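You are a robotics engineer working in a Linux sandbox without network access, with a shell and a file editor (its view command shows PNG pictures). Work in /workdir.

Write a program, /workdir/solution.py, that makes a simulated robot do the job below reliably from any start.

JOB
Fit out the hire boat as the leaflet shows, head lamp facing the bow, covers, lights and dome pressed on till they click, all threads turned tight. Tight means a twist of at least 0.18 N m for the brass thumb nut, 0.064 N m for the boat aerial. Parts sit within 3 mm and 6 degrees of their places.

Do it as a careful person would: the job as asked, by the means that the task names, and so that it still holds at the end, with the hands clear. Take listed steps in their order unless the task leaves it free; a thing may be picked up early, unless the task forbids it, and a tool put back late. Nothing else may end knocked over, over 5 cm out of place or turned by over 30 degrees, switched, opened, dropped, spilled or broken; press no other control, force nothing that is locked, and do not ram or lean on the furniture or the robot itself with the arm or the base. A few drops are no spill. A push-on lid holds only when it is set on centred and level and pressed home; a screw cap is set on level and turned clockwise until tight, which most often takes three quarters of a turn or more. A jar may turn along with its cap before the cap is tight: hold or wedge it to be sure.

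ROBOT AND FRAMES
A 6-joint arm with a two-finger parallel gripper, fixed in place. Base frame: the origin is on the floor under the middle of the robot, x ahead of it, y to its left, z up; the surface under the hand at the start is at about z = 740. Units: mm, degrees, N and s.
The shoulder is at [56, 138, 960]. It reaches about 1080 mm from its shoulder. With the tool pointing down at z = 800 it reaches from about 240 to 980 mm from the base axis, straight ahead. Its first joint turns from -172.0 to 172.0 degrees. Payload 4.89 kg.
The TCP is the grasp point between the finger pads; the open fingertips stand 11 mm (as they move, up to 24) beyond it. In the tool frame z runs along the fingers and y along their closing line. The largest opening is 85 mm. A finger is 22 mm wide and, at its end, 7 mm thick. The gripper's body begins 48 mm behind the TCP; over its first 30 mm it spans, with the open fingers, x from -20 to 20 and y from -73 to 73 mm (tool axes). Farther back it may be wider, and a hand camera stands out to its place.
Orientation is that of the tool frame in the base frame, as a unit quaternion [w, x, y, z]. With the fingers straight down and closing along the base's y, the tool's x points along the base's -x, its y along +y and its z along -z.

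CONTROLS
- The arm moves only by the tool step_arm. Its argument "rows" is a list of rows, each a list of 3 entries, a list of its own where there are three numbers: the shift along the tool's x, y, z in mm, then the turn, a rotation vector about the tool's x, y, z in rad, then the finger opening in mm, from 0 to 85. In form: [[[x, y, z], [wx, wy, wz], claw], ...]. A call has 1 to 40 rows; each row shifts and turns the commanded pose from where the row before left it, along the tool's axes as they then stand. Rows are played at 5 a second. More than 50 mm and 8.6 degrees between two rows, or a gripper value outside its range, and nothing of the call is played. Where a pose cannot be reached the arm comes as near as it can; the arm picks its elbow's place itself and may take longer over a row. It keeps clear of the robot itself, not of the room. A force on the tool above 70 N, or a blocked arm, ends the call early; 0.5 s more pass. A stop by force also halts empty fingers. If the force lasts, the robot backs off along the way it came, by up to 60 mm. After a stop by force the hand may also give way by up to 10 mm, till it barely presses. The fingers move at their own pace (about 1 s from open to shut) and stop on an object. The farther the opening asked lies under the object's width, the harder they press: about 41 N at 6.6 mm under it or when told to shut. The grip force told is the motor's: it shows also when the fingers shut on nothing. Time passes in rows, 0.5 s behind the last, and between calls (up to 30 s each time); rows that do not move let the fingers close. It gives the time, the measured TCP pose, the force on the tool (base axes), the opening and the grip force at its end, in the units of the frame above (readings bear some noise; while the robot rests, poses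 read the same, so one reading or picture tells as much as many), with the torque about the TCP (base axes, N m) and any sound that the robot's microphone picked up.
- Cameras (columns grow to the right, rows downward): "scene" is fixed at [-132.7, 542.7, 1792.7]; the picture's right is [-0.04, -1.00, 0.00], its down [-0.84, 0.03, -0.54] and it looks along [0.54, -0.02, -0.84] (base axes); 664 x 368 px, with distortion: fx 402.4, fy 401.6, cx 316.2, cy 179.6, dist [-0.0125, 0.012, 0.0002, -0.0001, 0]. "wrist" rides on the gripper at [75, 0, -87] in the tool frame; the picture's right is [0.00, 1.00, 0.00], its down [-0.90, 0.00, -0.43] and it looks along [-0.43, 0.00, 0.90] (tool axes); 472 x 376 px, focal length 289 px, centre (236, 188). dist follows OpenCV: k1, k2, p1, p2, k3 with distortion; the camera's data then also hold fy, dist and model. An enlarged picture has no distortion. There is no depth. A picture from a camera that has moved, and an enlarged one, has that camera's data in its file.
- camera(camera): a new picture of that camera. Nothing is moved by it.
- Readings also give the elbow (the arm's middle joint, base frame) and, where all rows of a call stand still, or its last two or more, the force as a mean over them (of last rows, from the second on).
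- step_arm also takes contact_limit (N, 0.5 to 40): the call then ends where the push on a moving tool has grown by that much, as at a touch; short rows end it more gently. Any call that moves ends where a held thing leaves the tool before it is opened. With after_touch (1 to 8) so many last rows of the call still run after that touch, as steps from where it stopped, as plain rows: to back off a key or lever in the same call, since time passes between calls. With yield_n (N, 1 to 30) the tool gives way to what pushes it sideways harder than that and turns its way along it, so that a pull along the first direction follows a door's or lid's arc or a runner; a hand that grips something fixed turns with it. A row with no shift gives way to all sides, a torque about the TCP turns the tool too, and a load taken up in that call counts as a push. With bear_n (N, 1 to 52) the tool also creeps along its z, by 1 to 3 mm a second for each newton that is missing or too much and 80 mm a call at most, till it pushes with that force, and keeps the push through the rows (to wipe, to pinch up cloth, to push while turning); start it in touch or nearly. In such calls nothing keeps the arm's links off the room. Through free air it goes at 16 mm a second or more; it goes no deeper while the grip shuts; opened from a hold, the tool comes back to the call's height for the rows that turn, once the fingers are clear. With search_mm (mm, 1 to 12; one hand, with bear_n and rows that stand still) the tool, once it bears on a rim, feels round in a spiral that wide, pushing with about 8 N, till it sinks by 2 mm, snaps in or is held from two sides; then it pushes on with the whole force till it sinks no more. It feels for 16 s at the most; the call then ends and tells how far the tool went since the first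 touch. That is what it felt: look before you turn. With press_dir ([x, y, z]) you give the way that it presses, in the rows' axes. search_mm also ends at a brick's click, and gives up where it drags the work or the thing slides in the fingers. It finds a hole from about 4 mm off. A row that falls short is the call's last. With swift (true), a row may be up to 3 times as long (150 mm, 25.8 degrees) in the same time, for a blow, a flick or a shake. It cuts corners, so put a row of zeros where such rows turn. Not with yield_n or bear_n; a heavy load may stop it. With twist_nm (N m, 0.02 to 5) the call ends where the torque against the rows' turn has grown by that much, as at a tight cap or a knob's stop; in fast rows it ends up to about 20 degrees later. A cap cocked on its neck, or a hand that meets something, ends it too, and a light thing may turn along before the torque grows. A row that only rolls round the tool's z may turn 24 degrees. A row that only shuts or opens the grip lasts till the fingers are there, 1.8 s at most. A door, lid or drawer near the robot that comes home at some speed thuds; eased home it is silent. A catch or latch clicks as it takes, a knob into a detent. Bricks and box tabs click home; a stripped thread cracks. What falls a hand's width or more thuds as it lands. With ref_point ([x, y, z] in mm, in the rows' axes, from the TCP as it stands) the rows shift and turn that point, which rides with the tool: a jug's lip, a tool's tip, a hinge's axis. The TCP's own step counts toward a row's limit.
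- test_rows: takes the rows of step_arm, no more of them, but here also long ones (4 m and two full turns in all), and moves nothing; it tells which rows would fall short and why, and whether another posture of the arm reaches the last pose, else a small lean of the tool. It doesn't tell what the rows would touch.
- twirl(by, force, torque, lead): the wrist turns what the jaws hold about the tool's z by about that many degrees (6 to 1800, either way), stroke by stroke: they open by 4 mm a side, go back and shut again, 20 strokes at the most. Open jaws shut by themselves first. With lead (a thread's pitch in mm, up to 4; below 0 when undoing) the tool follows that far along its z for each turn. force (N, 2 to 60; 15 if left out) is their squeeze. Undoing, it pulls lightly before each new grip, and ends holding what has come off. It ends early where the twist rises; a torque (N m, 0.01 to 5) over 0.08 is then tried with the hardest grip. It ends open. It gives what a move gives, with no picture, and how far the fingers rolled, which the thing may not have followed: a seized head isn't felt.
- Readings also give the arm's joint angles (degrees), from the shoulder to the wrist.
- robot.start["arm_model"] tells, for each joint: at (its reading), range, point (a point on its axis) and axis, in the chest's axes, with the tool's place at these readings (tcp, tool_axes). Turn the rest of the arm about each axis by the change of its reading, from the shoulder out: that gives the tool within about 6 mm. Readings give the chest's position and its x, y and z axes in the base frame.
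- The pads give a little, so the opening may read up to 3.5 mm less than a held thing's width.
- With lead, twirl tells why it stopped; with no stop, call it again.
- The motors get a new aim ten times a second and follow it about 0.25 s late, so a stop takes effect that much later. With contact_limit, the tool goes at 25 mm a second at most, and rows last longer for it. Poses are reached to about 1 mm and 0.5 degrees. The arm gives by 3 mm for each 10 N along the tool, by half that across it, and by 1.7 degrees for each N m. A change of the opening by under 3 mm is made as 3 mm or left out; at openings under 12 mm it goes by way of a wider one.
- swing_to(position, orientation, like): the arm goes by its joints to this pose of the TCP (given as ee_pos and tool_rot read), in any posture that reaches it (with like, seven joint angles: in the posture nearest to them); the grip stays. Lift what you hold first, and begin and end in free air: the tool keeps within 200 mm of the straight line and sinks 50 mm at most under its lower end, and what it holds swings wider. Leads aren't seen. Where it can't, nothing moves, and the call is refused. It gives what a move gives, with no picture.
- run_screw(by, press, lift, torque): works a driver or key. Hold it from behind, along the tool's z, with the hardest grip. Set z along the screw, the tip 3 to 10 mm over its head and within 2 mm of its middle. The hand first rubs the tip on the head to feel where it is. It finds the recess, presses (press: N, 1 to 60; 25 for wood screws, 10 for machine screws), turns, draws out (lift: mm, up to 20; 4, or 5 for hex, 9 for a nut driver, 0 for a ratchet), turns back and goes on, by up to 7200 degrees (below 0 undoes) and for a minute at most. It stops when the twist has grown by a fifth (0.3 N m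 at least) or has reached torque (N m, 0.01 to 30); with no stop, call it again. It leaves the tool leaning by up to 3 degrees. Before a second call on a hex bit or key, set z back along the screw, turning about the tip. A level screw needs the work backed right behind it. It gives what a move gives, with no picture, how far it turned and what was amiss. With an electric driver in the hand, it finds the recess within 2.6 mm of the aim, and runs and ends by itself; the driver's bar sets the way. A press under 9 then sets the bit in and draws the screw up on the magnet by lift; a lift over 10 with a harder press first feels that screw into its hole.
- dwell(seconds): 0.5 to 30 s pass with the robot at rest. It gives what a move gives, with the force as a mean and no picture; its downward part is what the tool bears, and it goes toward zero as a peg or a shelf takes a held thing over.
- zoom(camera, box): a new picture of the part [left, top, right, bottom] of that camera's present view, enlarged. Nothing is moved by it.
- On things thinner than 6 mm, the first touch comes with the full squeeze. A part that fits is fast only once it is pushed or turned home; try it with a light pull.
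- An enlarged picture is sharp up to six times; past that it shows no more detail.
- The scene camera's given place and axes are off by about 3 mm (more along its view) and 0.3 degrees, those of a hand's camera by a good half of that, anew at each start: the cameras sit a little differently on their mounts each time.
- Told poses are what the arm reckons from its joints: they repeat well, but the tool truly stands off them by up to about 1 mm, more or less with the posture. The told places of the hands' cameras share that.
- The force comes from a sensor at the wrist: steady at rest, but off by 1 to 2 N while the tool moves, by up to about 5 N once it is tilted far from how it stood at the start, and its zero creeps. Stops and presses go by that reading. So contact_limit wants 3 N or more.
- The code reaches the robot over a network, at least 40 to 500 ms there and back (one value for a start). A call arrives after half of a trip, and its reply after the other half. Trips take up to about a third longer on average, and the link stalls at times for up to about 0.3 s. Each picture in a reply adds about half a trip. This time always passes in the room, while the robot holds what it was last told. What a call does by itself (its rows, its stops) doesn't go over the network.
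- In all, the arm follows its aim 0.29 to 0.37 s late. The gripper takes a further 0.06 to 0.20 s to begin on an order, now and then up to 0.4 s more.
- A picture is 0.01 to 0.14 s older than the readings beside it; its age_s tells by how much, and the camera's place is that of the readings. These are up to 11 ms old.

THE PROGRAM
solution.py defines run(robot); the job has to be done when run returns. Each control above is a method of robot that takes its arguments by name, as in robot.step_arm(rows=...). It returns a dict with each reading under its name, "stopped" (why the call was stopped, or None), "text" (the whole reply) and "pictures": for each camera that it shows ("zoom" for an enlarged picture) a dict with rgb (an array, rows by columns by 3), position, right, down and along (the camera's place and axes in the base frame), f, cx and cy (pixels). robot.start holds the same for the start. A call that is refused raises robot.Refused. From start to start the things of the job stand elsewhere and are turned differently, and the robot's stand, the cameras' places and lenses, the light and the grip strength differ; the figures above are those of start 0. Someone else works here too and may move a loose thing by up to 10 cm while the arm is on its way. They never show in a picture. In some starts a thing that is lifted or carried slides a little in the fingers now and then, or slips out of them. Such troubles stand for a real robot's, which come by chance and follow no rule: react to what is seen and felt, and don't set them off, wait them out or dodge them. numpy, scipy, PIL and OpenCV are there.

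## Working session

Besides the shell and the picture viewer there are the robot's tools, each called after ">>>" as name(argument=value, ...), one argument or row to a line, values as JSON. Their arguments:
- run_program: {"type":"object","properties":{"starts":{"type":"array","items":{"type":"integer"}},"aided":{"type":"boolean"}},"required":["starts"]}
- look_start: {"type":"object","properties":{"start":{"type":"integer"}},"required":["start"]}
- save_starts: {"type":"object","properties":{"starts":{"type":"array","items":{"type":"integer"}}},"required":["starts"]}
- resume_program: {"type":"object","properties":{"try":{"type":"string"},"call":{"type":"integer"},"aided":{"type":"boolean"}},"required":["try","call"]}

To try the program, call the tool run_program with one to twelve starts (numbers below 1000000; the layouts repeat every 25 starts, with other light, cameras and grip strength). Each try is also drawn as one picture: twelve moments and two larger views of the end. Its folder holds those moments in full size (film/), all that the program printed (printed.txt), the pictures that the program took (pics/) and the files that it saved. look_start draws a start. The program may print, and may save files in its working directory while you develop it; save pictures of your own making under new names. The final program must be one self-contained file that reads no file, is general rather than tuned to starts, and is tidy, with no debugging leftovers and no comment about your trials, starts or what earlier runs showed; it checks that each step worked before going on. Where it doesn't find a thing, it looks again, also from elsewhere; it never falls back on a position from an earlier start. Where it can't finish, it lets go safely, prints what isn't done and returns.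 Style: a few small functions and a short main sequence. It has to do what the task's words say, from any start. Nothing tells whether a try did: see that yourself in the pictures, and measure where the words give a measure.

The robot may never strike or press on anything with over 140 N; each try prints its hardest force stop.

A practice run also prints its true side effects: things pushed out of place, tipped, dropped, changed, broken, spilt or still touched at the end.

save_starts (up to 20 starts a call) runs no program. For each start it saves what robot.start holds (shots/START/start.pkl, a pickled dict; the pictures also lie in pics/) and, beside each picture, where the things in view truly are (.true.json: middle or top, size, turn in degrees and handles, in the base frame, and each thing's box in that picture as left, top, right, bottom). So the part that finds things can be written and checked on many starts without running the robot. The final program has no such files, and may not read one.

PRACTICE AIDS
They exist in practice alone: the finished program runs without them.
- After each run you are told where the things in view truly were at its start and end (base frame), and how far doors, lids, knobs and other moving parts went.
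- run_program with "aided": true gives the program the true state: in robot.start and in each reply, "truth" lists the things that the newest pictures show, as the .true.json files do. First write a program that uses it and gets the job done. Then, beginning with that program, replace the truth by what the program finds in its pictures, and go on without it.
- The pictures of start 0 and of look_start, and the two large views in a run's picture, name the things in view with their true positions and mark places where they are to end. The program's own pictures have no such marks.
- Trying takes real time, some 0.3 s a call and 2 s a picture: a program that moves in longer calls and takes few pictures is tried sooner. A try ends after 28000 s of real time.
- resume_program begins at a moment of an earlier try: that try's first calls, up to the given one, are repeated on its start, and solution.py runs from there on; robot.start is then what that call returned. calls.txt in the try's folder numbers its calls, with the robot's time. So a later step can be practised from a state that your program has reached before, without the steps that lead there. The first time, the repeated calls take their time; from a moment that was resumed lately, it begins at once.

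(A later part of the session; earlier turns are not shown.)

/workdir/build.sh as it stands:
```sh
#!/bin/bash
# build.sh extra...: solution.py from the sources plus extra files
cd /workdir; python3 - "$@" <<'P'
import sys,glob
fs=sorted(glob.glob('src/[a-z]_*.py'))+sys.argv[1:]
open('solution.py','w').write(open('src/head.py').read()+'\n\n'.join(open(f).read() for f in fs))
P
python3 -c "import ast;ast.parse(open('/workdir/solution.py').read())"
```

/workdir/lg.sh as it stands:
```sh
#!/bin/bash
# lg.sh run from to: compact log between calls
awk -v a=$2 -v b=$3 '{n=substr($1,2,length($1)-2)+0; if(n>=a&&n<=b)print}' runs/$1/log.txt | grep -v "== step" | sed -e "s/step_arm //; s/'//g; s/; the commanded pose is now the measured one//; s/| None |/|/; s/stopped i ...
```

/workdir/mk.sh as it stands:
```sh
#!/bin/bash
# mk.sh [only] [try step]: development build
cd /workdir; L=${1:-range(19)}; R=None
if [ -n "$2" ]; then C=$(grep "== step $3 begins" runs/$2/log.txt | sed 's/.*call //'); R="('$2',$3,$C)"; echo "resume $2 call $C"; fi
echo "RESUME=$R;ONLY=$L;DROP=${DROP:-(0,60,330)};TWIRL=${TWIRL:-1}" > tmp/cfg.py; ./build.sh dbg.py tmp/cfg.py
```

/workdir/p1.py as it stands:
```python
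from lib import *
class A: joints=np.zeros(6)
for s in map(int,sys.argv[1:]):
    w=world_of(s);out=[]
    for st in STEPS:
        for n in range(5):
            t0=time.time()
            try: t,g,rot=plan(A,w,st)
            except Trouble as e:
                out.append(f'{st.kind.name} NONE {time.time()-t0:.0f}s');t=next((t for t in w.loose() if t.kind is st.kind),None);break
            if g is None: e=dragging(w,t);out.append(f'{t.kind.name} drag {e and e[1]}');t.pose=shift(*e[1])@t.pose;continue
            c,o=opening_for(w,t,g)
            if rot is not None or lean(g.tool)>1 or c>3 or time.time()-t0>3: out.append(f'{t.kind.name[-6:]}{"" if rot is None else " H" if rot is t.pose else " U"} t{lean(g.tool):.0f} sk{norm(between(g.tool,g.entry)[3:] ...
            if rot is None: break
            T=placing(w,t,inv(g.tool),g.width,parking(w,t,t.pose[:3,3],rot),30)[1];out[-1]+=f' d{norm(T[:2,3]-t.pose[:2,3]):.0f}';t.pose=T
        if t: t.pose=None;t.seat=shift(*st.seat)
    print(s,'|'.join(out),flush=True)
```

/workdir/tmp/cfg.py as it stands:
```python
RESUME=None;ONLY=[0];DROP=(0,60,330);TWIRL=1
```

View /workdir/tmp/a.png

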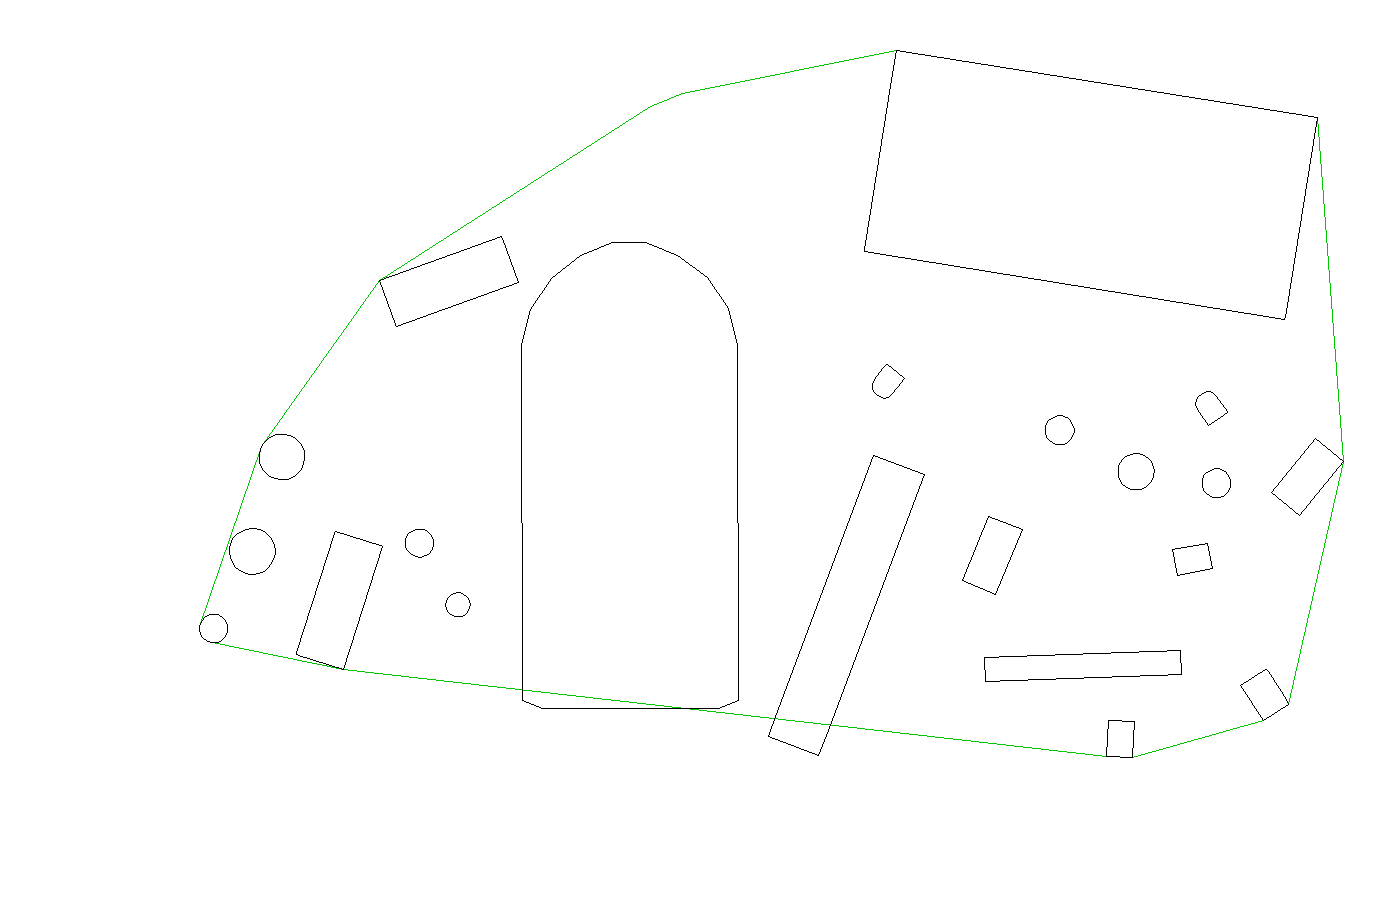

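```bash
cd /workdir && sed -i 's/    w=world_of(s);out=\[\]/    w=world_of(s);out=[];tow_plan(w)/; s/^from lib import \*/from z4 import */' p1.py && (python3 p1.py 23 20 0 1 2 3 4 5 6 7 8 9 > tmp/p1a.txt & python3 p1.py 10 11 12 13 14 15 16 17 18 19 21 22 > tmp/p1b.txt; wait); cat tmp/p1a.txt tmp/p1b.txt | cut -c1-260
```

```text
[-147.98  -72.98    0.  ] cowl [682.68 210.09 740.6 ] -149.280014477713 7.843760013580322
tow [-147.98  -72.98    0.  ]
23 r pack H t30 sk0 o20/0 3s d447|ceiver t15 sk0 o20/0 1s| cover t0 sk60 o20/3 1s| cover t0 sk60 o20/3 1s|mb nut H t15 sk0 o20/1 11s d243|mb nut H t15 sk0 o20/0 2s d320|hopper t3 sk0 o20/0 0s|hopper t3 sk0 o20/0 0s| light H t120 sk75 o32/1 5s d373| light U t60
20 r pack H t15 sk30 o39/0 5s d243| cover t0 sk60 o20/3 1s| cover t0 sk45 o20/3 1s|cowl drag [-19.7   -3.47   0.  ]|hopper t4 sk0 o20/0 0s|hopper t3 sk0 o20/0 0s| light U t60 sk0 o20/1 0s d40| light H t105 sk30 o32/0 4s d297| light U t60 sk0 o20/1 0s d0
0  cover t0 sk75 o20/3 1s| cover t0 sk60 o20/3 1s|cowl t0 sk0 o12/3 0s|hopper t3 sk0 o20/0 0s|hopper t3 sk0 o20/0 0s| light H t90 sk0 o20/0 4s d202| light U t60 sk0 o20/1 0s d0| light H t105 sk0 o20/0 2s d242| light U t60 sk0 o20/1 0s d0|dome H t30 sk0 o20/1 7
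1 ceiver H t30 sk0 o20/0 2s d342| cover t0 sk60 o20/3 1s| cover t0 sk75 o20/3 1s|cowl drag [-22.5  -26.81   0.  ]|hopper t3 sk0 o20/0 0s|hopper t3 sk0 o20/0 0s| light H t90 sk0 o12/3 4s d156| light U t60 sk0 o20/1 0s d40| light H t90 sk0 o20/1 7s d312| light U
2  cover t0 sk75 o20/3 1s| cover t0 sk75 o20/3 1s|hopper t3 sk0 o20/0 0s|hopper t3 sk0 o20/0 0s|d lamp t15 sk0 o20/0 0s| light U t60 sk0 o20/1 0s d144| light H t90 sk0 o20/0 1s d14| light U t60 sk0 o20/1 0s d0
3 r pack H t45 sk0 o15/0 2s d322|ceiver t15 sk0 o20/0 1s| cover t0 sk45 o20/3 1s| cover t0 sk90 o20/3 1s|hopper t3 sk0 o20/0 0s|hopper H t30 sk0 o20/0 5s d312|hopper t3 sk0 o20/0 0s|d lamp t15 sk0 o20/1 1s| light U t60 sk0 o20/1 0s d57| light H t90 sk45 o36/1 
4 r pack t15 sk0 o20/0 1s|roller t0 sk0 o7/8 1s| cover t0 sk30 o20/3 1s| cover t0 sk60 o20/3 1s|cowl t0 sk0 o12/4 0s|hopper t3 sk0 o20/1 0s|hopper t3 sk0 o20/0 0s|d lamp t15 sk0 o20/0 0s| light H t105 sk0 o20/0 3s d267| light U t60 sk0 o20/1 0s d0| light H t90
5 r pack t15 sk0 o20/0 0s|ceiver H t0 sk0 o12/5 4s d179| cover t0 sk45 o20/3 1s| cover t0 sk0 o20/3 1s|cowl drag [-30.31 -17.5    0.  ]|mb nut H t15 sk45 o20/1 21s d312|hopper t3 sk0 o20/0 0s|hopper t3 sk0 o20/0 0s| light H t120 sk45 o35/1 4s d344| light U t60
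6  cover t0 sk135 o20/3 1s| cover t0 sk165 o20/3 1s|cowl t15 sk0 o12/4 1s|hopper t3 sk0 o20/0 0s|hopper t3 sk0 o20/1 0s|d lamp t15 sk0 o20/0 0s| light H t90 sk0 o20/0 4s d177| light U t60 sk0 o20/1 0s d40| light H t90 sk0 o20/0 4s d119| light U t60 sk0 o20/1 0
7  motor t15 sk60 o20/0 0s| cover t0 sk75 o20/3 1s| cover t0 sk75 o20/3 1s|handle t0 sk0 o20/4 0s|hopper t3 sk0 o20/0 0s|hopper t3 sk0 o20/0 0s| light U t60 sk0 o20/1 0s d40| light U t60 sk0 o20/1 0s d57
8 r pack t15 sk0 o20/0 1s|ceiver H t30 sk0 o20/0 3s d305| cover t0 sk165 o20/3 1s| cover t0 sk60 o20/3 1s|cowl drag [  0. -35.   0.]|hopper t4 sk0 o20/3 1s|hopper t3 sk0 o20/0 0s| light H t105 sk0 o20/0 1s d294| light U t60 sk0 o20/1 0s d0| light U t60 sk0 o20
9 r pack t0 sk0 o7/7 2s|r pack H t30 sk0 o15/0 3s d322| motor t15 sk45 o20/0 6s| cover t0 sk60 o20/3 1s| cover t0 sk75 o20/3 1s|cowl drag [-12.86 -15.32   0.  ]|hopper t3 sk0 o20/1 0s|hopper t3 sk0 o20/0 0s| light U t60 sk0 o20/1 0s d165| light U t60 sk0 o20/1
10  motor t15 sk45 o20/0 3s| cover t0 sk75 o20/3 1s| cover t0 sk60 o20/3 1s|hopper t3 sk0 o20/1 1s|hopper t3 sk0 o20/0 0s| light H t105 sk0 o20/0 2s d257| light U t60 sk0 o20/1 0s d0| light H t90 sk0 o20/0 4s d210| light U t60 sk0 o20/1 0s d0
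11 power pack drag [-95.26 -55.     0.  ]|r pack t15 sk0 o20/0 0s| cover t0 sk75 o20/3 1s| cover t0 sk75 o20/3 1s|cowl drag [-11.97 -32.89   0.  ]|hopper t3 sk0 o20/0 0s|hopper t3 sk0 o20/0 0s| light H t90 sk0 o20/0 3s d75| light U t60 sk0 o20/1 0s d40| light 
12 r pack t15 sk0 o20/0 1s| cover t0 sk75 o20/3 1s| cover t0 sk45 o20/3 1s|handle t0 sk0 o7/7 1s|aerial NONE 0s|hopper t3 sk0 o20/0 0s|hopper t3 sk0 o20/0 0s| light H t90 sk0 o20/0 3s d176| light U t60 sk0 o20/1 0s d0| light U t60 sk0 o20/1 0s d144
13 r pack t15 sk0 o20/0 0s|roller t15 sk0 o20/0 0s|ceiver H t30 sk0 o20/0 3s d305| cover t0 sk60 o20/3 1s| cover t0 sk150 o20/3 0s|cowl drag [-11.97 -32.89   0.  ]|hopper t3 sk0 o20/1 0s|hopper t3 sk0 o20/1 0s| light U t60 sk0 o20/1 0s d233| light H t90 sk30 o
14  cover t0 sk75 o20/3 1s| cover t0 sk45 o20/3 1s|cowl drag [-30.31  17.5    0.  ]|hopper t4 sk0 o20/0 0s|hopper t3 sk0 o20/0 0s| light U t60 sk0 o20/1 0s d40| light U t60 sk0 o20/1 1s d40
15  cover t0 sk60 o20/3 1s| cover t0 sk75 o20/3 1s|cowl t0 sk0 o7/8 1s|mb nut H t15 sk0 o20/1 3s d253|hopper t3 sk0 o20/0 0s|hopper t4 sk0 o20/0 0s| light H t90 sk0 o20/0 2s d229| light U t60 sk0 o20/1 0s d0| light U t60 sk0 o20/1 0s d320
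16 roller H t30 sk0 o20/0 3s d322| cover t0 sk45 o20/3 0s| cover t0 sk60 o20/3 1s|hopper t3 sk0 o20/0 0s|hopper t3 sk0 o20/0 0s| light U t60 sk0 o20/1 0s d291| light H t120 sk0 o20/1 2s d353| light U t60 sk0 o20/1 0s d0
17  cover t0 sk75 o20/3 0s| cover t0 sk75 o20/3 1s|cowl t0 sk0 o7/8 1s|hopper t3 sk0 o20/0 0s|hopper t3 sk0 o20/0 0s| light U t60 sk0 o20/1 0s d57| light H t90 sk75 o34/1 15s d45| light U t60 sk0 o20/1 1s d0
18  cover t0 sk75 o20/3 1s| cover t0 sk75 o20/3 1s|cowl t0 sk0 o12/3 0s|hopper t3 sk0 o20/0 0s|hopper t3 sk0 o20/0 0s| light U t60 sk0 o20/1 0s d160| light H t90 sk0 o20/0 5s d238| light U t60 sk0 o20/1 0s d0
19  cover t0 sk45 o20/3 1s| cover t0 sk15 o20/3 1s|mb nut H t15 sk165 o20/1 3s d256|hopper t3 sk0 o20/0 0s|hopper t3 sk0 o20/0 0s| light U t60 sk0 o20/1 0s d0| light U t60 sk0 o20/1 0s d40|dome t15 sk105 o20/0 7s
21 r pack H t30 sk0 o20/0 4s d344|roller t15 sk0 o20/0 2s| cover t0 sk60 o20/3 1s| cover t0 sk75 o20/3 1s|cowl t0 sk0 o7/9 1s|hopper t3 sk0 o20/0 0s|hopper t3 sk0 o20/0 0s| light U t60 sk0 o20/1 0s d80| light H t90 sk0 o20/0 4s d298| light U t60 sk0 o20/1 0s d
22 r pack t15 sk0 o20/0 1s|ceiver H t0 sk0 o20/0 3s d170| cover t0 sk60 o20/3 1s| cover t0 sk45 o20/3 1s|cowl drag [-11.97 -32.89   0.  ]|handle t0 sk0 o7/9 1s|mb nut H t15 sk165 o20/1 3s d253|hopper t3 sk0 o20/0 0s|hopper t3 sk0 o20/0 0s| light U t60 sk0 o20/
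```

```bash
cd /workdir && ./mk.sh && cp -r src src_026
```

```text
(no output)
```

>>> run_program(
  starts=[123,148,173,45,70,37,38,40,41,42,46,47],
  aided=true,
)

```text
start 123: the program ran to its end; ended at 2522 s after 994 calls; force stops 0; side effects: none; picture: runs/026_start123/film.png
truly, at the start (base frame, mm): hire boat hull middle [741.0, 520.0, 827.0], turned 51.0 degrees; boat power pack middle [1118.0, 19.0, 763.0], turned 13.0 degrees; boat power pack middle [824.0, 155.0, 763.0], turned 29.0 degrees; radio receiver middle [977.0, 27.0, 760.0], turned -28.0 degrees; speed controller middle [808.0, -69.0, 760.0], turned 138.0 degrees; drive motor middle [385.0, 522.0, 764.0], turned -107.0 degrees; drive motor middle [171.0, 585.0, 764.0], turned -171.0 degrees; bait hopper middle [570.0, 708.0, 767.0], turned -20.0 degrees; bait hopper middle [286.0, 527.0, 767.0], turned 34.0 degrees; boat cowl middle [515.0, 292.0, 761.0], turned 121.0 degrees; boat handle middle [824.0, 12.0, 761.0], turned -37.0 degrees; motor cover middle [249.0, 621.0, 760.0], turned -27.0 degrees; motor cover middle [331.0, 676.0, 760.0], turned -11.0 degrees; brass thumb nut middle [955.0, 210.0, 748.0], turned -76.0 degrees; brass thumb nut middle [1044.0, 71.0, 748.0], turned 167.0 degrees; red side light middle [848.0, 355.0, 751.0], turned -167.0 degrees
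truly, at the end (base frame, mm): hire boat hull middle [592.0, 447.0, 827.0], turned 50.0 degrees; bait hopper middle [626.0, 380.0, 827.0], turned 50.0 degrees; bait hopper middle [520.0, 469.0, 827.0], turned 51.0 degrees; boat cowl middle [576.0, 427.0, 846.0], turned 50.0 degrees; boat handle middle [571.0, 423.0, 879.0], turned 50.0 degrees; motor cover middle [425.0, 354.0, 845.0], turned -37.0 degrees; motor cover middle [530.0, 267.0, 845.0], turned 100.0 degrees; brass thumb nut middle [627.0, 489.0, 908.0], turned 35.0 degrees; brass thumb nut middle [518.0, 359.0, 908.0], turned -18.0 degrees; red side light middle [594.0, 562.0, 839.0], turned 40.0 degrees; green side light middle [705.0, 470.0, 840.0], turned 170.0 degrees; head lamp middle [706.0, 584.0, 840.0], turned 50.0 degrees; boat aerial middle [458.0, 287.0, 903.0], turned -23.0 degrees; positioning dome middle [493.0, 327.0, 869.0], turned 76.0 degrees
power pack: the fingers did not close on it
head lamp: something isn't where it was seen

start 148: the program ran to its end; ended at 2015 s after 817 calls; force stops 0; side effects: none; picture: runs/026_start148/film.png
truly, at the start (base frame, mm): hire boat hull middle [741.0, 520.0, 827.0], turned 51.0 degrees; boat power pack middle [1118.0, 19.0, 763.0], turned 13.0 degrees; boat power pack middle [824.0, 155.0, 763.0], turned 29.0 degrees; radio receiver middle [977.0, 27.0, 760.0], turned -28.0 degrees; speed controller middle [808.0, -69.0, 760.0], turned 138.0 degrees; drive motor middle [385.0, 522.0, 764.0], turned -107.0 degrees; drive motor middle [171.0, 585.0, 764.0], turned -171.0 degrees; bait hopper middle [569.0, 708.0, 767.0], turned -20.0 degrees; bait hopper middle [286.0, 527.0, 767.0], turned 34.0 degrees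; boat cowl middle [515.0, 292.0, 761.0], turned 121.0 degrees; boat handle middle [824.0, 12.0, 761.0], turned -37.0 degrees; motor cover middle [249.0, 621.0, 760.0], turned -27.0 degrees; motor cover middle [331.0, 676.0, 760.0], turned -11.0 degrees; brass thumb nut middle [954.0, 211.0, 748.0], turned -76.0 degrees; brass thumb nut middle [1044.0, 71.0, 748.0], turned 167.0 degrees; red side light middle [848.0, 355.0, 751.0], turned -167.0 degrees
truly, at the end (base frame, mm): hire boat hull middle [594.0, 448.0, 827.0], turned 51.0 degrees; bait hopper middle [523.0, 468.0, 827.0], turned -129.0 degrees; bait hopper middle [629.0, 381.0, 827.0], turned 51.0 degrees; boat cowl middle [578.0, 428.0, 846.0], turned 51.0 degrees; boat handle middle [575.0, 424.0, 879.0], turned 51.0 degrees; motor cover middle [429.0, 353.0, 845.0], turned 162.0 degrees; motor cover middle [534.0, 267.0, 845.0], turned 100.0 degrees; brass thumb nut middle [629.0, 490.0, 908.0], turned 33.0 degrees; brass thumb nut middle [522.0, 359.0, 908.0], turned -26.0 degrees; red side light middle [848.0, 355.0, 751.0], turned -167.0 degrees; green side light middle [1088.0, 136.0, 752.0], turned -170.0 degrees; head lamp middle [707.0, 586.0, 840.0], turned 51.0 degrees; boat aerial middle [463.0, 287.0, 903.0], turned -18.0 degrees; positioning dome middle [988.0, 130.0, 751.0], turned -79.0 degrees; leaflet middle [1129.0, 384.0, 873.0], turned -47.0 degrees
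power pack: the fingers did not close on it
handle: it slipped out of the fingers
thumb nut: it lies otherwise than planned for
green light: it can't be set down as it is held
green light: it can't be set down as it is held
green light: it can't be set down as it is held
green light: it can't be set down as it is held
green light: it can't be set down as it is held
green light: it can't be set down as it is held
Stopped: it can't be set down as it is held. Not done: green light, red light, dome.

start 173: the program ran to its end; ended at 2264 s after 963 calls; force stops 0; side effects: none; picture: runs/026_start173/film.png
truly, at the start (base frame, mm): hire boat hull middle [741.0, 520.0, 827.0], turned 51.0 degrees; boat power pack middle [1118.0, 19.0, 763.0], turned 13.0 degrees; boat power pack middle [824.0, 155.0, 763.0], turned 29.0 degrees; radio receiver middle [977.0, 27.0, 760.0], turned -28.0 degrees; speed controller middle [808.0, -69.0, 760.0], turned 138.0 degrees; drive motor middle [385.0, 522.0, 764.0], turned -107.0 degrees; drive motor middle [171.0, 585.0, 764.0], turned -171.0 degrees; bait hopper middle [570.0, 708.0, 767.0], turned -20.0 degrees; bait hopper middle [286.0, 527.0, 767.0], turned 34.0 degrees; boat cowl middle [515.0, 292.0, 761.0], turned 121.0 degrees; boat handle middle [824.0, 12.0, 761.0], turned -37.0 degrees; motor cover middle [249.0, 621.0, 760.0], turned -27.0 degrees; motor cover middle [331.0, 676.0, 760.0], turned -11.0 degrees; brass thumb nut middle [955.0, 210.0, 748.0], turned -76.0 degrees; brass thumb nut middle [1044.0, 71.0, 748.0], turned 167.0 degrees; red side light middle [848.0, 355.0, 751.0], turned -167.0 degrees
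truly, at the end (base frame, mm): hire boat hull middle [593.0, 443.0, 827.0], turned 52.0 degrees; bait hopper middle [631.0, 377.0, 827.0], turned 52.0 degrees; bait hopper middle [521.0, 462.0, 827.0], turned 53.0 degrees; boat cowl middle [578.0, 423.0, 846.0], turned 53.0 degrees; boat handle middle [576.0, 419.0, 879.0], turned 52.0 degrees; motor cover middle [431.0, 343.0, 845.0], turned -19.0 degrees; motor cover middle [539.0, 260.0, 845.0], turned 102.0 degrees; brass thumb nut middle [627.0, 487.0, 908.0], turned 10.0 degrees; brass thumb nut middle [523.0, 352.0, 908.0], turned -19.0 degrees; red side light middle [591.0, 558.0, 840.0], turned 41.0 degrees; green side light middle [705.0, 470.0, 840.0], turned -152.0 degrees; head lamp middle [702.0, 584.0, 840.0], turned 52.0 degrees; boat aerial middle [467.0, 278.0, 903.0], turned -21.0 degrees; positioning dome middle [500.0, 319.0, 869.0], turned 79.0 degrees

start 45: the program ran to its end; ended at 2069 s after 931 calls; force stops 0; side effects: none; picture: runs/026_start45/film.png
truly, at the start (base frame, mm): hire boat hull middle [649.0, 314.0, 827.0], turned -42.0 degrees; boat power pack middle [844.0, 65.0, 763.0], turned -134.0 degrees; boat power pack middle [1044.0, 16.0, 763.0], turned -58.0 degrees; radio receiver middle [936.0, 64.0, 760.0], turned 136.0 degrees; speed controller middle [781.0, -77.0, 760.0], turned 4.0 degrees; drive motor middle [341.0, 499.0, 764.0], turned -42.0 degrees; drive motor middle [259.0, 409.0, 764.0], turned -168.0 degrees; bait hopper middle [501.0, 560.0, 767.0], turned 45.0 degrees; bait hopper middle [573.0, 756.0, 767.0], turned -179.0 degrees; boat cowl middle [452.0, 260.0, 761.0], turned -40.0 degrees; boat handle middle [670.0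, 88.0, 761.0], turned -46.0 degrees; motor cover middle [435.0, 633.0, 760.0], turned -158.0 degrees; motor cover middle [232.0, 486.0, 760.0], turned -18.0 degrees; brass thumb nut middle [885.0, -43.0, 748.0], turned -33.0 degrees; brass thumb nut middle [684.0, -4.0, 748.0], turned -32.0 degrees; red side light middle [1039.0, -78.0, 751.0], turned 33.0 degrees
truly, at the end (base frame, mm): hire boat hull middle [649.0, 312.0, 827.0], turned -42.0 degrees; bait hopper middle [580.0, 281.0, 827.0], turned -42.0 degrees; bait hopper middle [674.0, 384.0, 827.0], turned -42.0 degrees; boat cowl middle [630.0, 329.0, 846.0], turned -42.0 degrees; boat handle middle [627.0, 332.0, 879.0], turned -42.0 degrees; motor cover middle [471.0, 382.0, 845.0], turned 101.0 degrees; motor cover middle [563.0, 483.0, 845.0], turned 29.0 degrees; brass thumb nut middle [564.0, 390.0, 908.0], turned -17.0 degrees; brass thumb nut middle [689.0, 275.0, 908.0], turned -135.0 degrees; red side light middle [764.0, 305.0, 840.0], turned 10.0 degrees; green side light middle [666.0, 198.0, 839.0], turned -148.0 degrees; head lamp middle [780.0, 192.0, 840.0], turned -42.0 degrees; boat aerial middle [495.0, 453.0, 903.0], turned -57.0 degrees; positioning dome middle [534.0, 417.0, 869.0], turned -43.0 degrees
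power pack: it slipped out of the fingers
drive motor: the fingers did not close on it

start 70: the program ran to its end; ended at 2611 s after 1035 calls; force stops 0; side effects: none; picture: runs/026_start70/film.png
truly, at the start (base frame, mm): hire boat hull middle [649.0, 314.0, 827.0], turned -42.0 degrees; boat power pack middle [844.0, 65.0, 763.0], turned -134.0 degrees; boat power pack middle [1044.0, 16.0, 763.0], turned -58.0 degrees; radio receiver middle [936.0, 64.0, 760.0], turned 136.0 degrees; speed controller middle [781.0, -77.0, 760.0], turned 4.0 degrees; drive motor middle [341.0, 499.0, 764.0], turned -42.0 degrees; drive motor middle [259.0, 409.0, 764.0], turned -168.0 degrees; bait hopper middle [501.0, 560.0, 767.0], turned 45.0 degrees; bait hopper middle [573.0, 756.0, 767.0], turned -179.0 degrees; boat cowl middle [452.0, 260.0, 761.0], turned -40.0 degrees; boat handle middle [670.0, 88.0, 761.0], turned -46.0 degrees; motor cover middle [435.0, 633.0, 760.0], turned -158.0 degrees; motor cover middle [232.0, 486.0, 760.0], turned -18.0 degrees; brass thumb nut middle [885.0, -43.0, 748.0], turned -33.0 degrees; brass thumb nut middle [684.0, -4.0, 748.0], turned -32.0 degrees; red side light middle [1039.0, -78.0, 751.0], turned 33.0 degrees
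truly, at the end (base frame, mm): hire boat hull middle [645.0, 314.0, 827.0], turned -42.0 degrees; bait hopper middle [668.0, 385.0, 827.0], turned -42.0 degrees; bait hopper middle [577.0, 283.0, 827.0], turned 138.0 degrees; boat cowl middle [626.0, 331.0, 846.0], turned -42.0 degrees; boat handle middle [623.0, 333.0, 879.0], turned -42.0 degrees; motor cover middle [467.0, 383.0, 845.0], turned 34.0 degrees; motor cover middle [559.0, 484.0, 845.0], turned 29.0 degrees; brass thumb nut middle [560.0, 391.0, 908.0], turned 9.0 degrees; brass thumb nut middle [685.0, 277.0, 908.0], turned -149.0 degrees; red side light middle [760.0, 306.0, 840.0], turned -42.0 degrees; green side light middle [663.0, 200.0, 839.0], turned -147.0 degrees; head lamp middle [776.0, 194.0, 840.0], turned -42.0 degrees; boat aerial middle [491.0, 454.0, 903.0], turned -56.0 degrees; positioning dome middle [530.0, 418.0, 869.0], turned -36.0 degrees
power pack: it can't be made out in the fingers
motor cover: the fingers did not close on it
head lamp: something isn't where it was seen

start 37: the program ran to its end; ended at 1775 s after 881 calls; force stops 0; side effects: none; picture: runs/026_start37/film.png
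truly, at the start (base frame, mm): hire boat hull middle [562.0, 350.0, 827.0], turned -45.0 degrees; boat power pack middle [991.0, 34.0, 763.0], turned 138.0 degrees; boat power pack middle [587.0, 96.0, 763.0], turned -31.0 degrees; radio receiver middle [922.0, 112.0, 760.0], turned -20.0 degrees; speed controller middle [767.0, -55.0, 760.0], turned 169.0 degrees; drive motor middle [237.0, 428.0, 764.0], turned -34.0 degrees; drive motor middle [209.0, 625.0, 764.0], turned -88.0 degrees; bait hopper middle [396.0, 613.0, 767.0], turned -107.0 degrees; bait hopper middle [491.0, 792.0, 767.0], turned 105.0 degrees; boat cowl middle [365.0, 281.0, 761.0], turned -54.0 degrees; boat handle middle [759.0, 381.0, 761.0], turned -42.0 degrees; motor cover middle [294.0, 513.0, 760.0], turned -2.0 degrees; motor cover middle [90.0, 603.0, 760.0], turned -102.0 degrees; brass thumb nut middle [749.0, 48.0, 748.0], turned -74.0 degrees; brass thumb nut middle [665.0, -18.0, 748.0], turned 7.0 degrees; red side light middle [836.0, -90.0, 751.0], turned -62.0 degrees
truly, at the end (base frame, mm): hire boat hull middle [561.0, 349.0, 827.0], turned -45.0 degrees; bait hopper middle [491.0, 321.0, 827.0], turned 135.0 degrees; bait hopper middle [588.0, 419.0, 827.0], turned -45.0 degrees; boat cowl middle [542.0, 368.0, 846.0], turned -45.0 degrees; boat handle middle [538.0, 371.0, 879.0], turned 135.0 degrees; motor cover middle [387.0, 427.0, 845.0], turned -106.0 degrees; motor cover middle [483.0, 523.0, 845.0], turned -43.0 degrees; brass thumb nut middle [600.0, 310.0, 908.0], turned 179.0 degrees; brass thumb nut middle [480.0, 430.0, 908.0], turned -26.0 degrees; red side light middle [675.0, 336.0, 840.0], turned -26.0 degrees; green side light middle [574.0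, 234.0, 840.0], turned 85.0 degrees; head lamp middle [687.0, 223.0, 840.0], turned -45.0 degrees; boat aerial middle [414.0, 496.0, 903.0], turned -12.0 degrees; positioning dome middle [451.0, 460.0, 869.0], turned 149.0 degrees
red light: something isn't where it was seen

start 38: the program ran to its end; ended at 2339 s after 1109 calls; force stops 0; side effects: none; picture: runs/026_start38/film.png
truly, at the start (base frame, mm): hire boat hull middle [663.0, 383.0, 827.0], turned -45.0 degrees; boat power pack middle [919.0, 229.0, 763.0], turned 74.0 degrees; boat power pack middle [1042.0, 133.0, 763.0], turned 39.0 degrees; radio receiver middle [1063.0, 0.0, 760.0], turned -164.0 degrees; speed controller middle [1020.0, 219.0, 760.0], turned 24.0 degrees; drive motor middle [252.0, 482.0, 764.0], turned -103.0 degrees; drive motor middle [275.0, 727.0, 764.0], turned 121.0 degrees; bait hopper middle [498.0, 632.0, 767.0], turned 57.0 degrees; bait hopper middle [408.0, 712.0, 767.0], turned 68.0 degrees; boat cowl middle [441.0, 376.0, 761.0], turned 131.0 degrees; boat handle middle [636.0, 142.0, 761.0], turned -35.0 degrees; motor cover middle [422.0, 533.0, 760.0], turned -64.0 degrees; motor cover middle [223.0, 566.0, 760.0], turned -66.0 degrees; brass thumb nut middle [832.0, 85.0, 748.0], turned -104.0 degrees; brass thumb nut middle [882.0, 134.0, 748.0], turned -128.0 degrees; red side light middle [846.0, 406.0, 751.0], turned 175.0 degrees
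truly, at the end (base frame, mm): hire boat hull middle [663.0, 384.0, 827.0], turned -44.0 degrees; bait hopper middle [690.0, 454.0, 827.0], turned -44.0 degrees; bait hopper middle [593.0, 354.0, 827.0], turned 136.0 degrees; boat cowl middle [645.0, 401.0, 846.0], turned -44.0 degrees; boat handle middle [640.0, 405.0, 879.0], turned 136.0 degrees; motor cover middle [581.0, 556.0, 845.0], turned -3.0 degrees; motor cover middle [487.0, 458.0, 845.0], turned -79.0 degrees; brass thumb nut middle [702.0, 346.0, 908.0], turned 139.0 degrees; brass thumb nut middle [580.0, 463.0, 908.0], turned -66.0 degrees; red side light middle [777.0, 373.0, 840.0], turned 10.0 degrees; green side light middle [678.0, 269.0, 840.0], turned -178.0 degrees; head lamp middle [791.0, 260.0, 840.0], turned -44.0 degrees; boat aerial middle [513.0, 528.0, 903.0], turned -42.0 degrees; positioning dome middle [551.0, 491.0, 869.0], turned -124.0 degrees
power pack: it lies otherwise than planned for
head lamp: something isn't where it was seen
head lamp: it doesn't go in

start 40: the program ran to its end; ended at 1789 s after 841 calls; force stops 0; side effects: none; picture: runs/026_start40/film.png
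truly, at the start (base frame, mm): hire boat hull middle [600.0, 417.0, 827.0], turned -40.0 degrees; boat power pack middle [895.0, 34.0, 763.0], turned -8.0 degrees; boat power pack middle [757.0, 160.0, 763.0], turned 31.0 degrees; radio receiver middle [885.0, 268.0, 760.0], turned 118.0 degrees; speed controller middle [827.0, -1.0, 760.0], turned 176.0 degrees; drive motor middle [393.0, 629.0, 764.0], turned 70.0 degrees; bait hopper middle [573.0, 700.0, 767.0], turned 139.0 degrees; bait hopper middle [422.0, 759.0, 767.0], turned -159.0 degrees; boat cowl middle [363.0, 383.0, 761.0], turned -53.0 degrees; boat handle middle [572.0, 108.0, 761.0], turned -45.0 degrees; motor cover middle [312.0, 568.0, 760.0], turned 133.0 degrees; motor cover middle [42.0, 635.0, 760.0], turned 60.0 degrees; brass thumb nut middle [978.0, 196.0, 748.0], turned 36.0 degrees; brass thumb nut middle [569.0, 188.0, 748.0], turned 91.0 degrees; red side light middle [1028.0, 155.0, 751.0], turned 162.0 degrees; green side light middle [925.0, -58.0, 751.0], turned 1.0 degrees
truly, at the end (base frame, mm): hire boat hull middle [592.0, 418.0, 827.0], turned -41.0 degrees; bait hopper middle [525.0, 386.0, 827.0], turned -41.0 degrees; bait hopper middle [614.0, 490.0, 827.0], turned 139.0 degrees; boat cowl middle [574.0, 436.0, 846.0], turned -41.0 degrees; boat handle middle [570.0, 436.0, 879.0], turned -41.0 degrees; motor cover middle [502.0, 586.0, 845.0], turned -178.0 degrees; motor cover middle [413.0, 483.0, 845.0], turned 34.0 degrees; brass thumb nut middle [505.0, 493.0, 908.0], turned -172.0 degrees; brass thumb nut middle [634.0, 382.0, 908.0], turned -26.0 degrees; red side light middle [707.0, 414.0, 839.0], turned 5.0 degrees; green side light middle [613.0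, 305.0, 840.0], turned -97.0 degrees; head lamp middle [727.0, 301.0, 840.0], turned -41.0 degrees; boat aerial middle [435.0, 554.0, 903.0], turned -54.0 degrees; positioning dome middle [475.0, 521.0, 869.0], turned 80.0 degrees

start 41: the program ran to its end; ended at 3116 s after 1390 calls; force stops 0; side effects: hb light green on the floor; picture: runs/026_start41/film.png
truly, at the start (base frame, mm): hire boat hull middle [668.0, 315.0, 827.0], turned -45.0 degrees; boat power pack middle [859.0, 81.0, 763.0], turned -30.0 degrees; boat power pack middle [951.0, 19.0, 763.0], turned 1.0 degrees; radio receiver middle [846.0, -85.0, 760.0], turned -55.0 degrees; speed controller middle [1025.0, 208.0, 760.0], turned 3.0 degrees; drive motor middle [293.0, 576.0, 764.0], turned -69.0 degrees; drive motor middle [302.0, 497.0, 764.0], turned -110.0 degrees; bait hopper middle [581.0, 652.0, 767.0], turned -33.0 degrees; bait hopper middle [368.0, 674.0, 767.0], turned -26.0 degrees; boat cowl middle [434.0, 280.0, 761.0], turned -49.0 degrees; boat handle middle [604.0, 57.0, 761.0], turned 142.0 degrees; motor cover middle [476.0, 611.0, 760.0], turned 21.0 degrees; brass thumb nut middle [794.0, 3.0, 748.0], turned 17.0 degrees; brass thumb nut middle [683.0, 99.0, 748.0], turned 69.0 degrees; red side light middle [1077.0, 142.0, 751.0], turned 11.0 degrees; green side light middle [1027.0, -94.0, 751.0], turned 110.0 degrees
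truly, at the end (base frame, mm): hire boat hull middle [663.0, 315.0, 827.0], turned -46.0 degrees; bait hopper middle [691.0, 383.0, 827.0], turned -46.0 degrees; bait hopper middle [592.0, 287.0, 827.0], turned -46.0 degrees; boat cowl middle [646.0, 333.0, 846.0], turned -45.0 degrees; boat handle middle [642.0, 335.0, 879.0], turned -46.0 degrees; motor cover middle [490.0, 395.0, 845.0], turned 18.0 degrees; motor cover middle [587.0, 490.0, 845.0], turned -45.0 degrees; brass thumb nut middle [701.0, 276.0, 908.0], turned -165.0 degrees; brass thumb nut middle [582.0, 397.0, 908.0], turned -25.0 degrees; red side light middle [777.0, 301.0, 840.0], turned -17.0 degrees; head lamp middle [787.0, 188.0, 840.0], turned -45.0 degrees; boat aerial middle [517.0, 464.0, 903.0], turned -79.0 degrees; positioning dome middle [555.0, 425.0, 869.0], turned 108.0 degrees
speed controller: the fingers did not close on it
thumb nut: it slipped out of the fingers
thumb nut: it slipped out of the fingers
head lamp: something isn't where it was seen
green light: it lies otherwise than planned for
green light: it slipped out of the fingers
green light: it slipped out of the fingers
green light: it can't be found
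green light: it can't be found
green light: it can't be found
green light: it can't be found
red light: something isn't where it was seen

start 42: the program ran to its end; ended at 2531 s after 1194 calls; force stops 0; side effects: none; picture: runs/026_start42/film.png
truly, at the start (base frame, mm): hire boat hull middle [442.0, 440.0, 827.0], turned -43.0 degrees; boat power pack middle [763.0, 290.0, 763.0], turned -64.0 degrees; boat power pack middle [844.0, 64.0, 763.0], turned 14.0 degrees; radio receiver middle [558.0, 58.0, 760.0], turned 140.0 degrees; speed controller middle [886.0, 136.0, 760.0], turned -71.0 degrees; drive motor middle [615.0, 567.0, 764.0], turned 88.0 degrees; drive motor middle [47.0, 605.0, 764.0], turned -71.0 degrees; bait hopper middle [460.0, 778.0, 767.0], turned 50.0 degrees; bait hopper middle [171.0, 853.0, 767.0], turned -49.0 degrees; boat cowl middle [221.0, 402.0, 761.0], turned 142.0 degrees; boat handle middle [455.0, 189.0, 761.0], turned -54.0 degrees; motor cover middle [109.0, 808.0, 760.0], turned 151.0 degrees; motor cover middle [41.0, 692.0, 760.0], turned -164.0 degrees; brass thumb nut middle [707.0, 179.0, 748.0], turned -145.0 degrees; brass thumb nut middle [567.0, 189.0, 748.0], turned -132.0 degrees; green side light middle [762.0, 12.0, 751.0], turned -31.0 degrees
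truly, at the end (base frame, mm): hire boat hull middle [433.0, 438.0, 827.0], turned -44.0 degrees; bait hopper middle [459.0, 510.0, 827.0], turned 136.0 degrees; bait hopper middle [365.0, 409.0, 827.0], turned 137.0 degrees; boat cowl middle [415.0, 456.0, 846.0], turned -44.0 degrees; boat handle middle [412.0, 459.0, 879.0], turned -43.0 degrees; motor cover middle [257.0, 512.0, 845.0], turned 78.0 degrees; motor cover middle [351.0, 610.0, 845.0], turned -103.0 degrees; brass thumb nut middle [473.0, 401.0, 908.0], turned 107.0 degrees; brass thumb nut middle [350.0, 518.0, 908.0], turned -179.0 degrees; red side light middle [548.0, 429.0, 840.0], turned 170.0 degrees; green side light middle [449.0, 324.0, 840.0], turned -179.0 degrees; head lamp middle [562.0, 316.0, 840.0], turned -44.0 degrees; boat aerial middle [282.0, 582.0, 903.0], turned 164.0 degrees; positioning dome middle [321.0, 546.0, 869.0], turned 74.0 degrees
power pack: it slipped out of the fingers
speed controller: it slipped out of the fingers
drive motor: it slipped out of the fingers
drive motor: it slipped out of the fingers
drive motor: the fingers did not close on it
drive motor: it slipped out of the fingers
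cowl: it lies otherwise than planned for
cowl: it lies otherwise than planned for
green light: something isn't where it was seen

start 46: the program ran to its end; ended at 2419 s after 1142 calls; force stops 0; side effects: none; picture: runs/026_start46/film.png
truly, at the start (base frame, mm): hire boat hull middle [670.0, 368.0, 827.0], turned -45.0 degrees; boat power pack middle [1063.0, 199.0, 763.0], turned -20.0 degrees; boat power pack middle [919.0, 230.0, 763.0], turned 40.0 degrees; radio receiver middle [942.0, 113.0, 760.0], turned 25.0 degrees; speed controller middle [859.0, 442.0, 760.0], turned 65.0 degrees; drive motor middle [265.0, 546.0, 764.0], turned 60.0 degrees; drive motor middle [335.0, 741.0, 764.0], turned -54.0 degrees; bait hopper middle [541.0, 680.0, 767.0], turned -4.0 degrees; bait hopper middle [480.0, 816.0, 767.0], turned -168.0 degrees; boat cowl middle [448.0, 340.0, 761.0], turned -45.0 degrees; boat handle middle [664.0, 142.0, 761.0], turned -43.0 degrees; motor cover middle [385.0, 530.0, 760.0], turned -47.0 degrees; motor cover middle [240.0, 626.0, 760.0], turned -47.0 degrees; brass thumb nut middle [872.0, 165.0, 748.0], turned 22.0 degrees; brass thumb nut middle [677.0, 56.0, 748.0], turned 14.0 degrees; red side light middle [888.0, 356.0, 751.0], turned -143.0 degrees
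truly, at the end (base frame, mm): hire boat hull middle [670.0, 365.0, 827.0], turned -45.0 degrees; bait hopper middle [601.0, 337.0, 827.0], turned 136.0 degrees; bait hopper middle [697.0, 435.0, 827.0], turned -45.0 degrees; boat cowl middle [652.0, 383.0, 846.0], turned -45.0 degrees; boat handle middle [649.0, 387.0, 879.0], turned -45.0 degrees; motor cover middle [495.0, 442.0, 845.0], turned -165.0 degrees; motor cover middle [591.0, 539.0, 845.0], turned 58.0 degrees; brass thumb nut middle [588.0, 446.0, 908.0], turned 81.0 degrees; brass thumb nut middle [709.0, 327.0, 908.0], turned -103.0 degrees; red side light middle [784.0, 353.0, 840.0], turned 34.0 degrees; green side light middle [683.0, 251.0, 839.0], turned -165.0 degrees; head lamp middle [796.0, 240.0, 840.0], turned -45.0 degrees; boat aerial middle [522.0, 511.0, 903.0], turned -35.0 degrees; positioning dome middle [560.0, 475.0, 869.0], turned 162.0 degrees
power pack: it slipped out of the fingers
hopper: it slipped out of the fingers
hopper: it slipped out of the fingers
dome: it slipped out of the fingers
dome: it slipped out of the fingers

start 47: the program ran to its end; ended at 2262 s after 936 calls; force stops 0; side effects: none; picture: runs/026_start47/film.png
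truly, at the start (base frame, mm): hire boat hull middle [646.0, 332.0, 827.0], turned -41.0 degrees; boat power pack middle [968.0, 96.0, 763.0], turned 132.0 degrees; boat power pack middle [995.0, 178.0, 763.0], turned 141.0 degrees; radio receiver middle [863.0, 169.0, 760.0], turned 45.0 degrees; speed controller middle [792.0, 16.0, 760.0], turned -105.0 degrees; drive motor middle [216.0, 595.0, 764.0], turned -5.0 degrees; drive motor middle [400.0, 647.0, 764.0], turned -132.0 degrees; bait hopper middle [422.0, 545.0, 767.0], turned 54.0 degrees; bait hopper middle [634.0, 662.0, 767.0], turned -39.0 degrees; boat cowl middle [406.0, 334.0, 761.0], turned -44.0 degrees; boat handle middle [629.0, 137.0, 761.0], turned -45.0 degrees; motor cover middle [348.0, 727.0, 760.0], turned -164.0 degrees; motor cover middle [287.0, 555.0, 760.0], turned 52.0 degrees; brass thumb nut middle [627.0, 45.0, 748.0], turned 92.0 degrees; brass thumb nut middle [995.0, -67.0, 748.0], turned 105.0 degrees; red side light middle [538.0, 144.0, 751.0], turned 7.0 degrees
truly, at the end (base frame, mm): hire boat hull middle [648.0, 329.0, 827.0], turned -41.0 degrees; bait hopper middle [579.0, 298.0, 827.0], turned 138.0 degrees; bait hopper middle [671.0, 402.0, 827.0], turned 139.0 degrees; boat cowl middle [628.0, 346.0, 846.0], turned -42.0 degrees; boat handle middle [625.0, 350.0, 879.0], turned 139.0 degrees; motor cover middle [559.0, 498.0, 845.0], turned -116.0 degrees; motor cover middle [469.0, 396.0, 845.0], turned 40.0 degrees; brass thumb nut middle [689.0, 293.0, 908.0], turned -158.0 degrees; brass thumb nut middle [561.0, 405.0, 908.0], turned -57.0 degrees; red side light middle [763.0, 324.0, 840.0], turned 21.0 degrees; green side light middle [668.0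, 216.0, 840.0], turned -118.0 degrees; head lamp middle [781.0, 212.0, 840.0], turned -42.0 degrees; boat aerial middle [492.0, 467.0, 903.0], turned -12.0 degrees; positioning dome middle [531.0, 432.0, 869.0], turned 65.0 degrees
head lamp: something isn't where it was seen
```

```bash
cd /workdir; ./lg.sh 026_start148 740 9999 | tail -42
```

```text
[743] gauge* [-0.2 0.6 1.7 -1.4 0.8 -0. ] sup 0.86 w 2.8
[747] hull [ 0.6 -1.8 -0.3 -0. -0. -0.9] sup 0.76
[751] hull [-0.4 1.5 0.7 -0. 0. 0.6] sup 0.86
[755] hull [-0.2 0. -1. 0. -0. 0.2] sup 0.89
[757] {cl: 5} dz=24.7 F [0.3, -0.4, 1.0] w 2.8 | row 5: CONTACT | 
[758] {bear_n: 10, search_mm: 3.5} dz=-1.0 F [-0.5, -1.8, 0.9] w 2.8 | row 5: SANK | went: [0.2, 0.4, -25.4]
[759] {bear_n: 1} dz=-0.8 F [-0.4, -1.0, 0.8] w 2.8 | 
[760] {cl: 5} dz=-1.0 F [0.3, -0.7, 1.5] w 2.8 | row 2: CONTACT | 
[768] head lamp up at [ 948. -124. 741.] mount tilt 0 w 42 cost 0.0 skew 0 clock 1914.9 real 2835
[779] lamp kept 0.07
[780] gauge* [-0. 0. 0.1 -0. 0. 0. ] sup 0.95 w 42.0
[784] gauge [-0.2 0.1 0.3 -0. 1.8 0. ] sup 0.87 w 42.0
[791] {cl: 5} dz=1.3 F [0.7, -0.2, 1.3] w 42.0 | row 7: CONTACT | 
[792] {bear_n: 16} dz=-0.3 F [-0.3, 3.0, 14.0] w 42.0 | heard: snap
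[793] {bear_n: 1} dz=-0.2 F [3.1, 2.0, 1.3] w 42.0 | 
[801] green light x at [1085. 121. 752.] haul tilt 120 w 23 cost 46.5 skew -75 clock 1971.6 real 2914
[801] aside green light lean 29 skew -75
[812] gauge* [ -1. -2.6 -2.2 -45.3 13.2 -60. ] sup 0.52 w 29.1
[812] !! park it cant be set down as it is held w [29.1, 29.1, 29.1]
[812] !! park it cant be set down as it is held w [29.1, 29.1, 29.1]
[812] !! park it cant be set down as it is held w [29.1, 29.1, 29.1]
[812] !! park it cant be set down as it is held w [29.1, 29.1, 29.1]
[812] !! park it cant be set down as it is held w [29.1, 29.1, 29.1]
[812] !! park it cant be set down as it is held w [29.1, 29.1, 29.1]
[812] !! park it cant be set down as it is held w [29.1, 29.1, 29.1]
[813] {cl: 7} F [0.0, -0.9, 1.9] w 29.1 | row 15: CONTACT | 
[817] end clock 2015.1 real 2970.9379930496216
```

```bash
cd /workdir && grep "== step 1[5-8]" runs/026_start41/log.txt; C=$(grep "== step 16" runs/026_start41/log.txt | sed 's/.*call //'); ./lg.sh 026_start41 $C $((C+160)) | head -50
```

```text
[698] == step 15 begins after call 698
[750] == step 16 begins after call 750
[1226] == step 17 begins after call 1226
[1357] == step 18 begins after call 1357
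[753] green light x at [1032. -110. 752.] right tilt 60 w 23 cost 9.0 skew 0 clock 1845.9 real 2789
[753] aside green light lean 31 skew 0
[757] !! pick it lies otherwise than planned for w [50.0, 43.2, 43.2]
[760] green light x at [1032. -109. 752.] right tilt 45 w 23 cost 13.0 skew 0 clock 1858.7 real 2801
[760] aside green light lean 46 skew 0
[771] gauge* [ 1.4 -0.2 -1. -0. 0. -0. ] sup 0.98 w 22.8
[772] {} F [2.9, -0.4, 0.6] w 0.0 | row 23: the held thing left the tool | heard: thud
[772] !! park it slipped out of the fingers w [22.8, 22.8, 0.0]
[811] examine green light NOT THERE [668.4 201.1 840.1] n4 like 0.17 true d483 tilt90
[826] examine green light NOT THERE [679. 187. 840.1] n4 like 0.15 true d466 tilt90
[839] examine green light x off 0 n3 like 0.79 true d1 tilt90 
[839] searched 64 calls; missing []
[839] green light x at [ 895. -202. 752.] haul tilt 90 w 23 cost 6.0 skew 0 clock 2037.1 real 2990
[839] aside green light lean 1 skew 0
[850] gauge* [ 0.4 -0.2 0.1 -0. 0. -0. ] sup 0.92 w 22.4
[855] {cl: 3} F [-0.5, 0.0, 0.6] w 22.4 | row 8: CONTACT | 
[871] examine green light x off 1 n4 like 0.82 true d2 tilt90 vouched
[874] green light x at [736. -42. 752.] right tilt 60 w 23 cost 9.0 skew 0 clock 2117.6 real 3072
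[874] aside green light lean 31 skew 0
[885] gauge* [-0. -0.2 0.5 0. 0. 0. ] sup 0.95 w 22.8
[886] {} F [3.1, -0.7, 0.9] w 0.0 | row 6: the held thing left the tool | 
[886] !! park it slipped out of the fingers w [22.8, 22.8, 0.0]
[887] {} F [-0.8, -0.5, 0.5] w 0.0 | heard: thud
```

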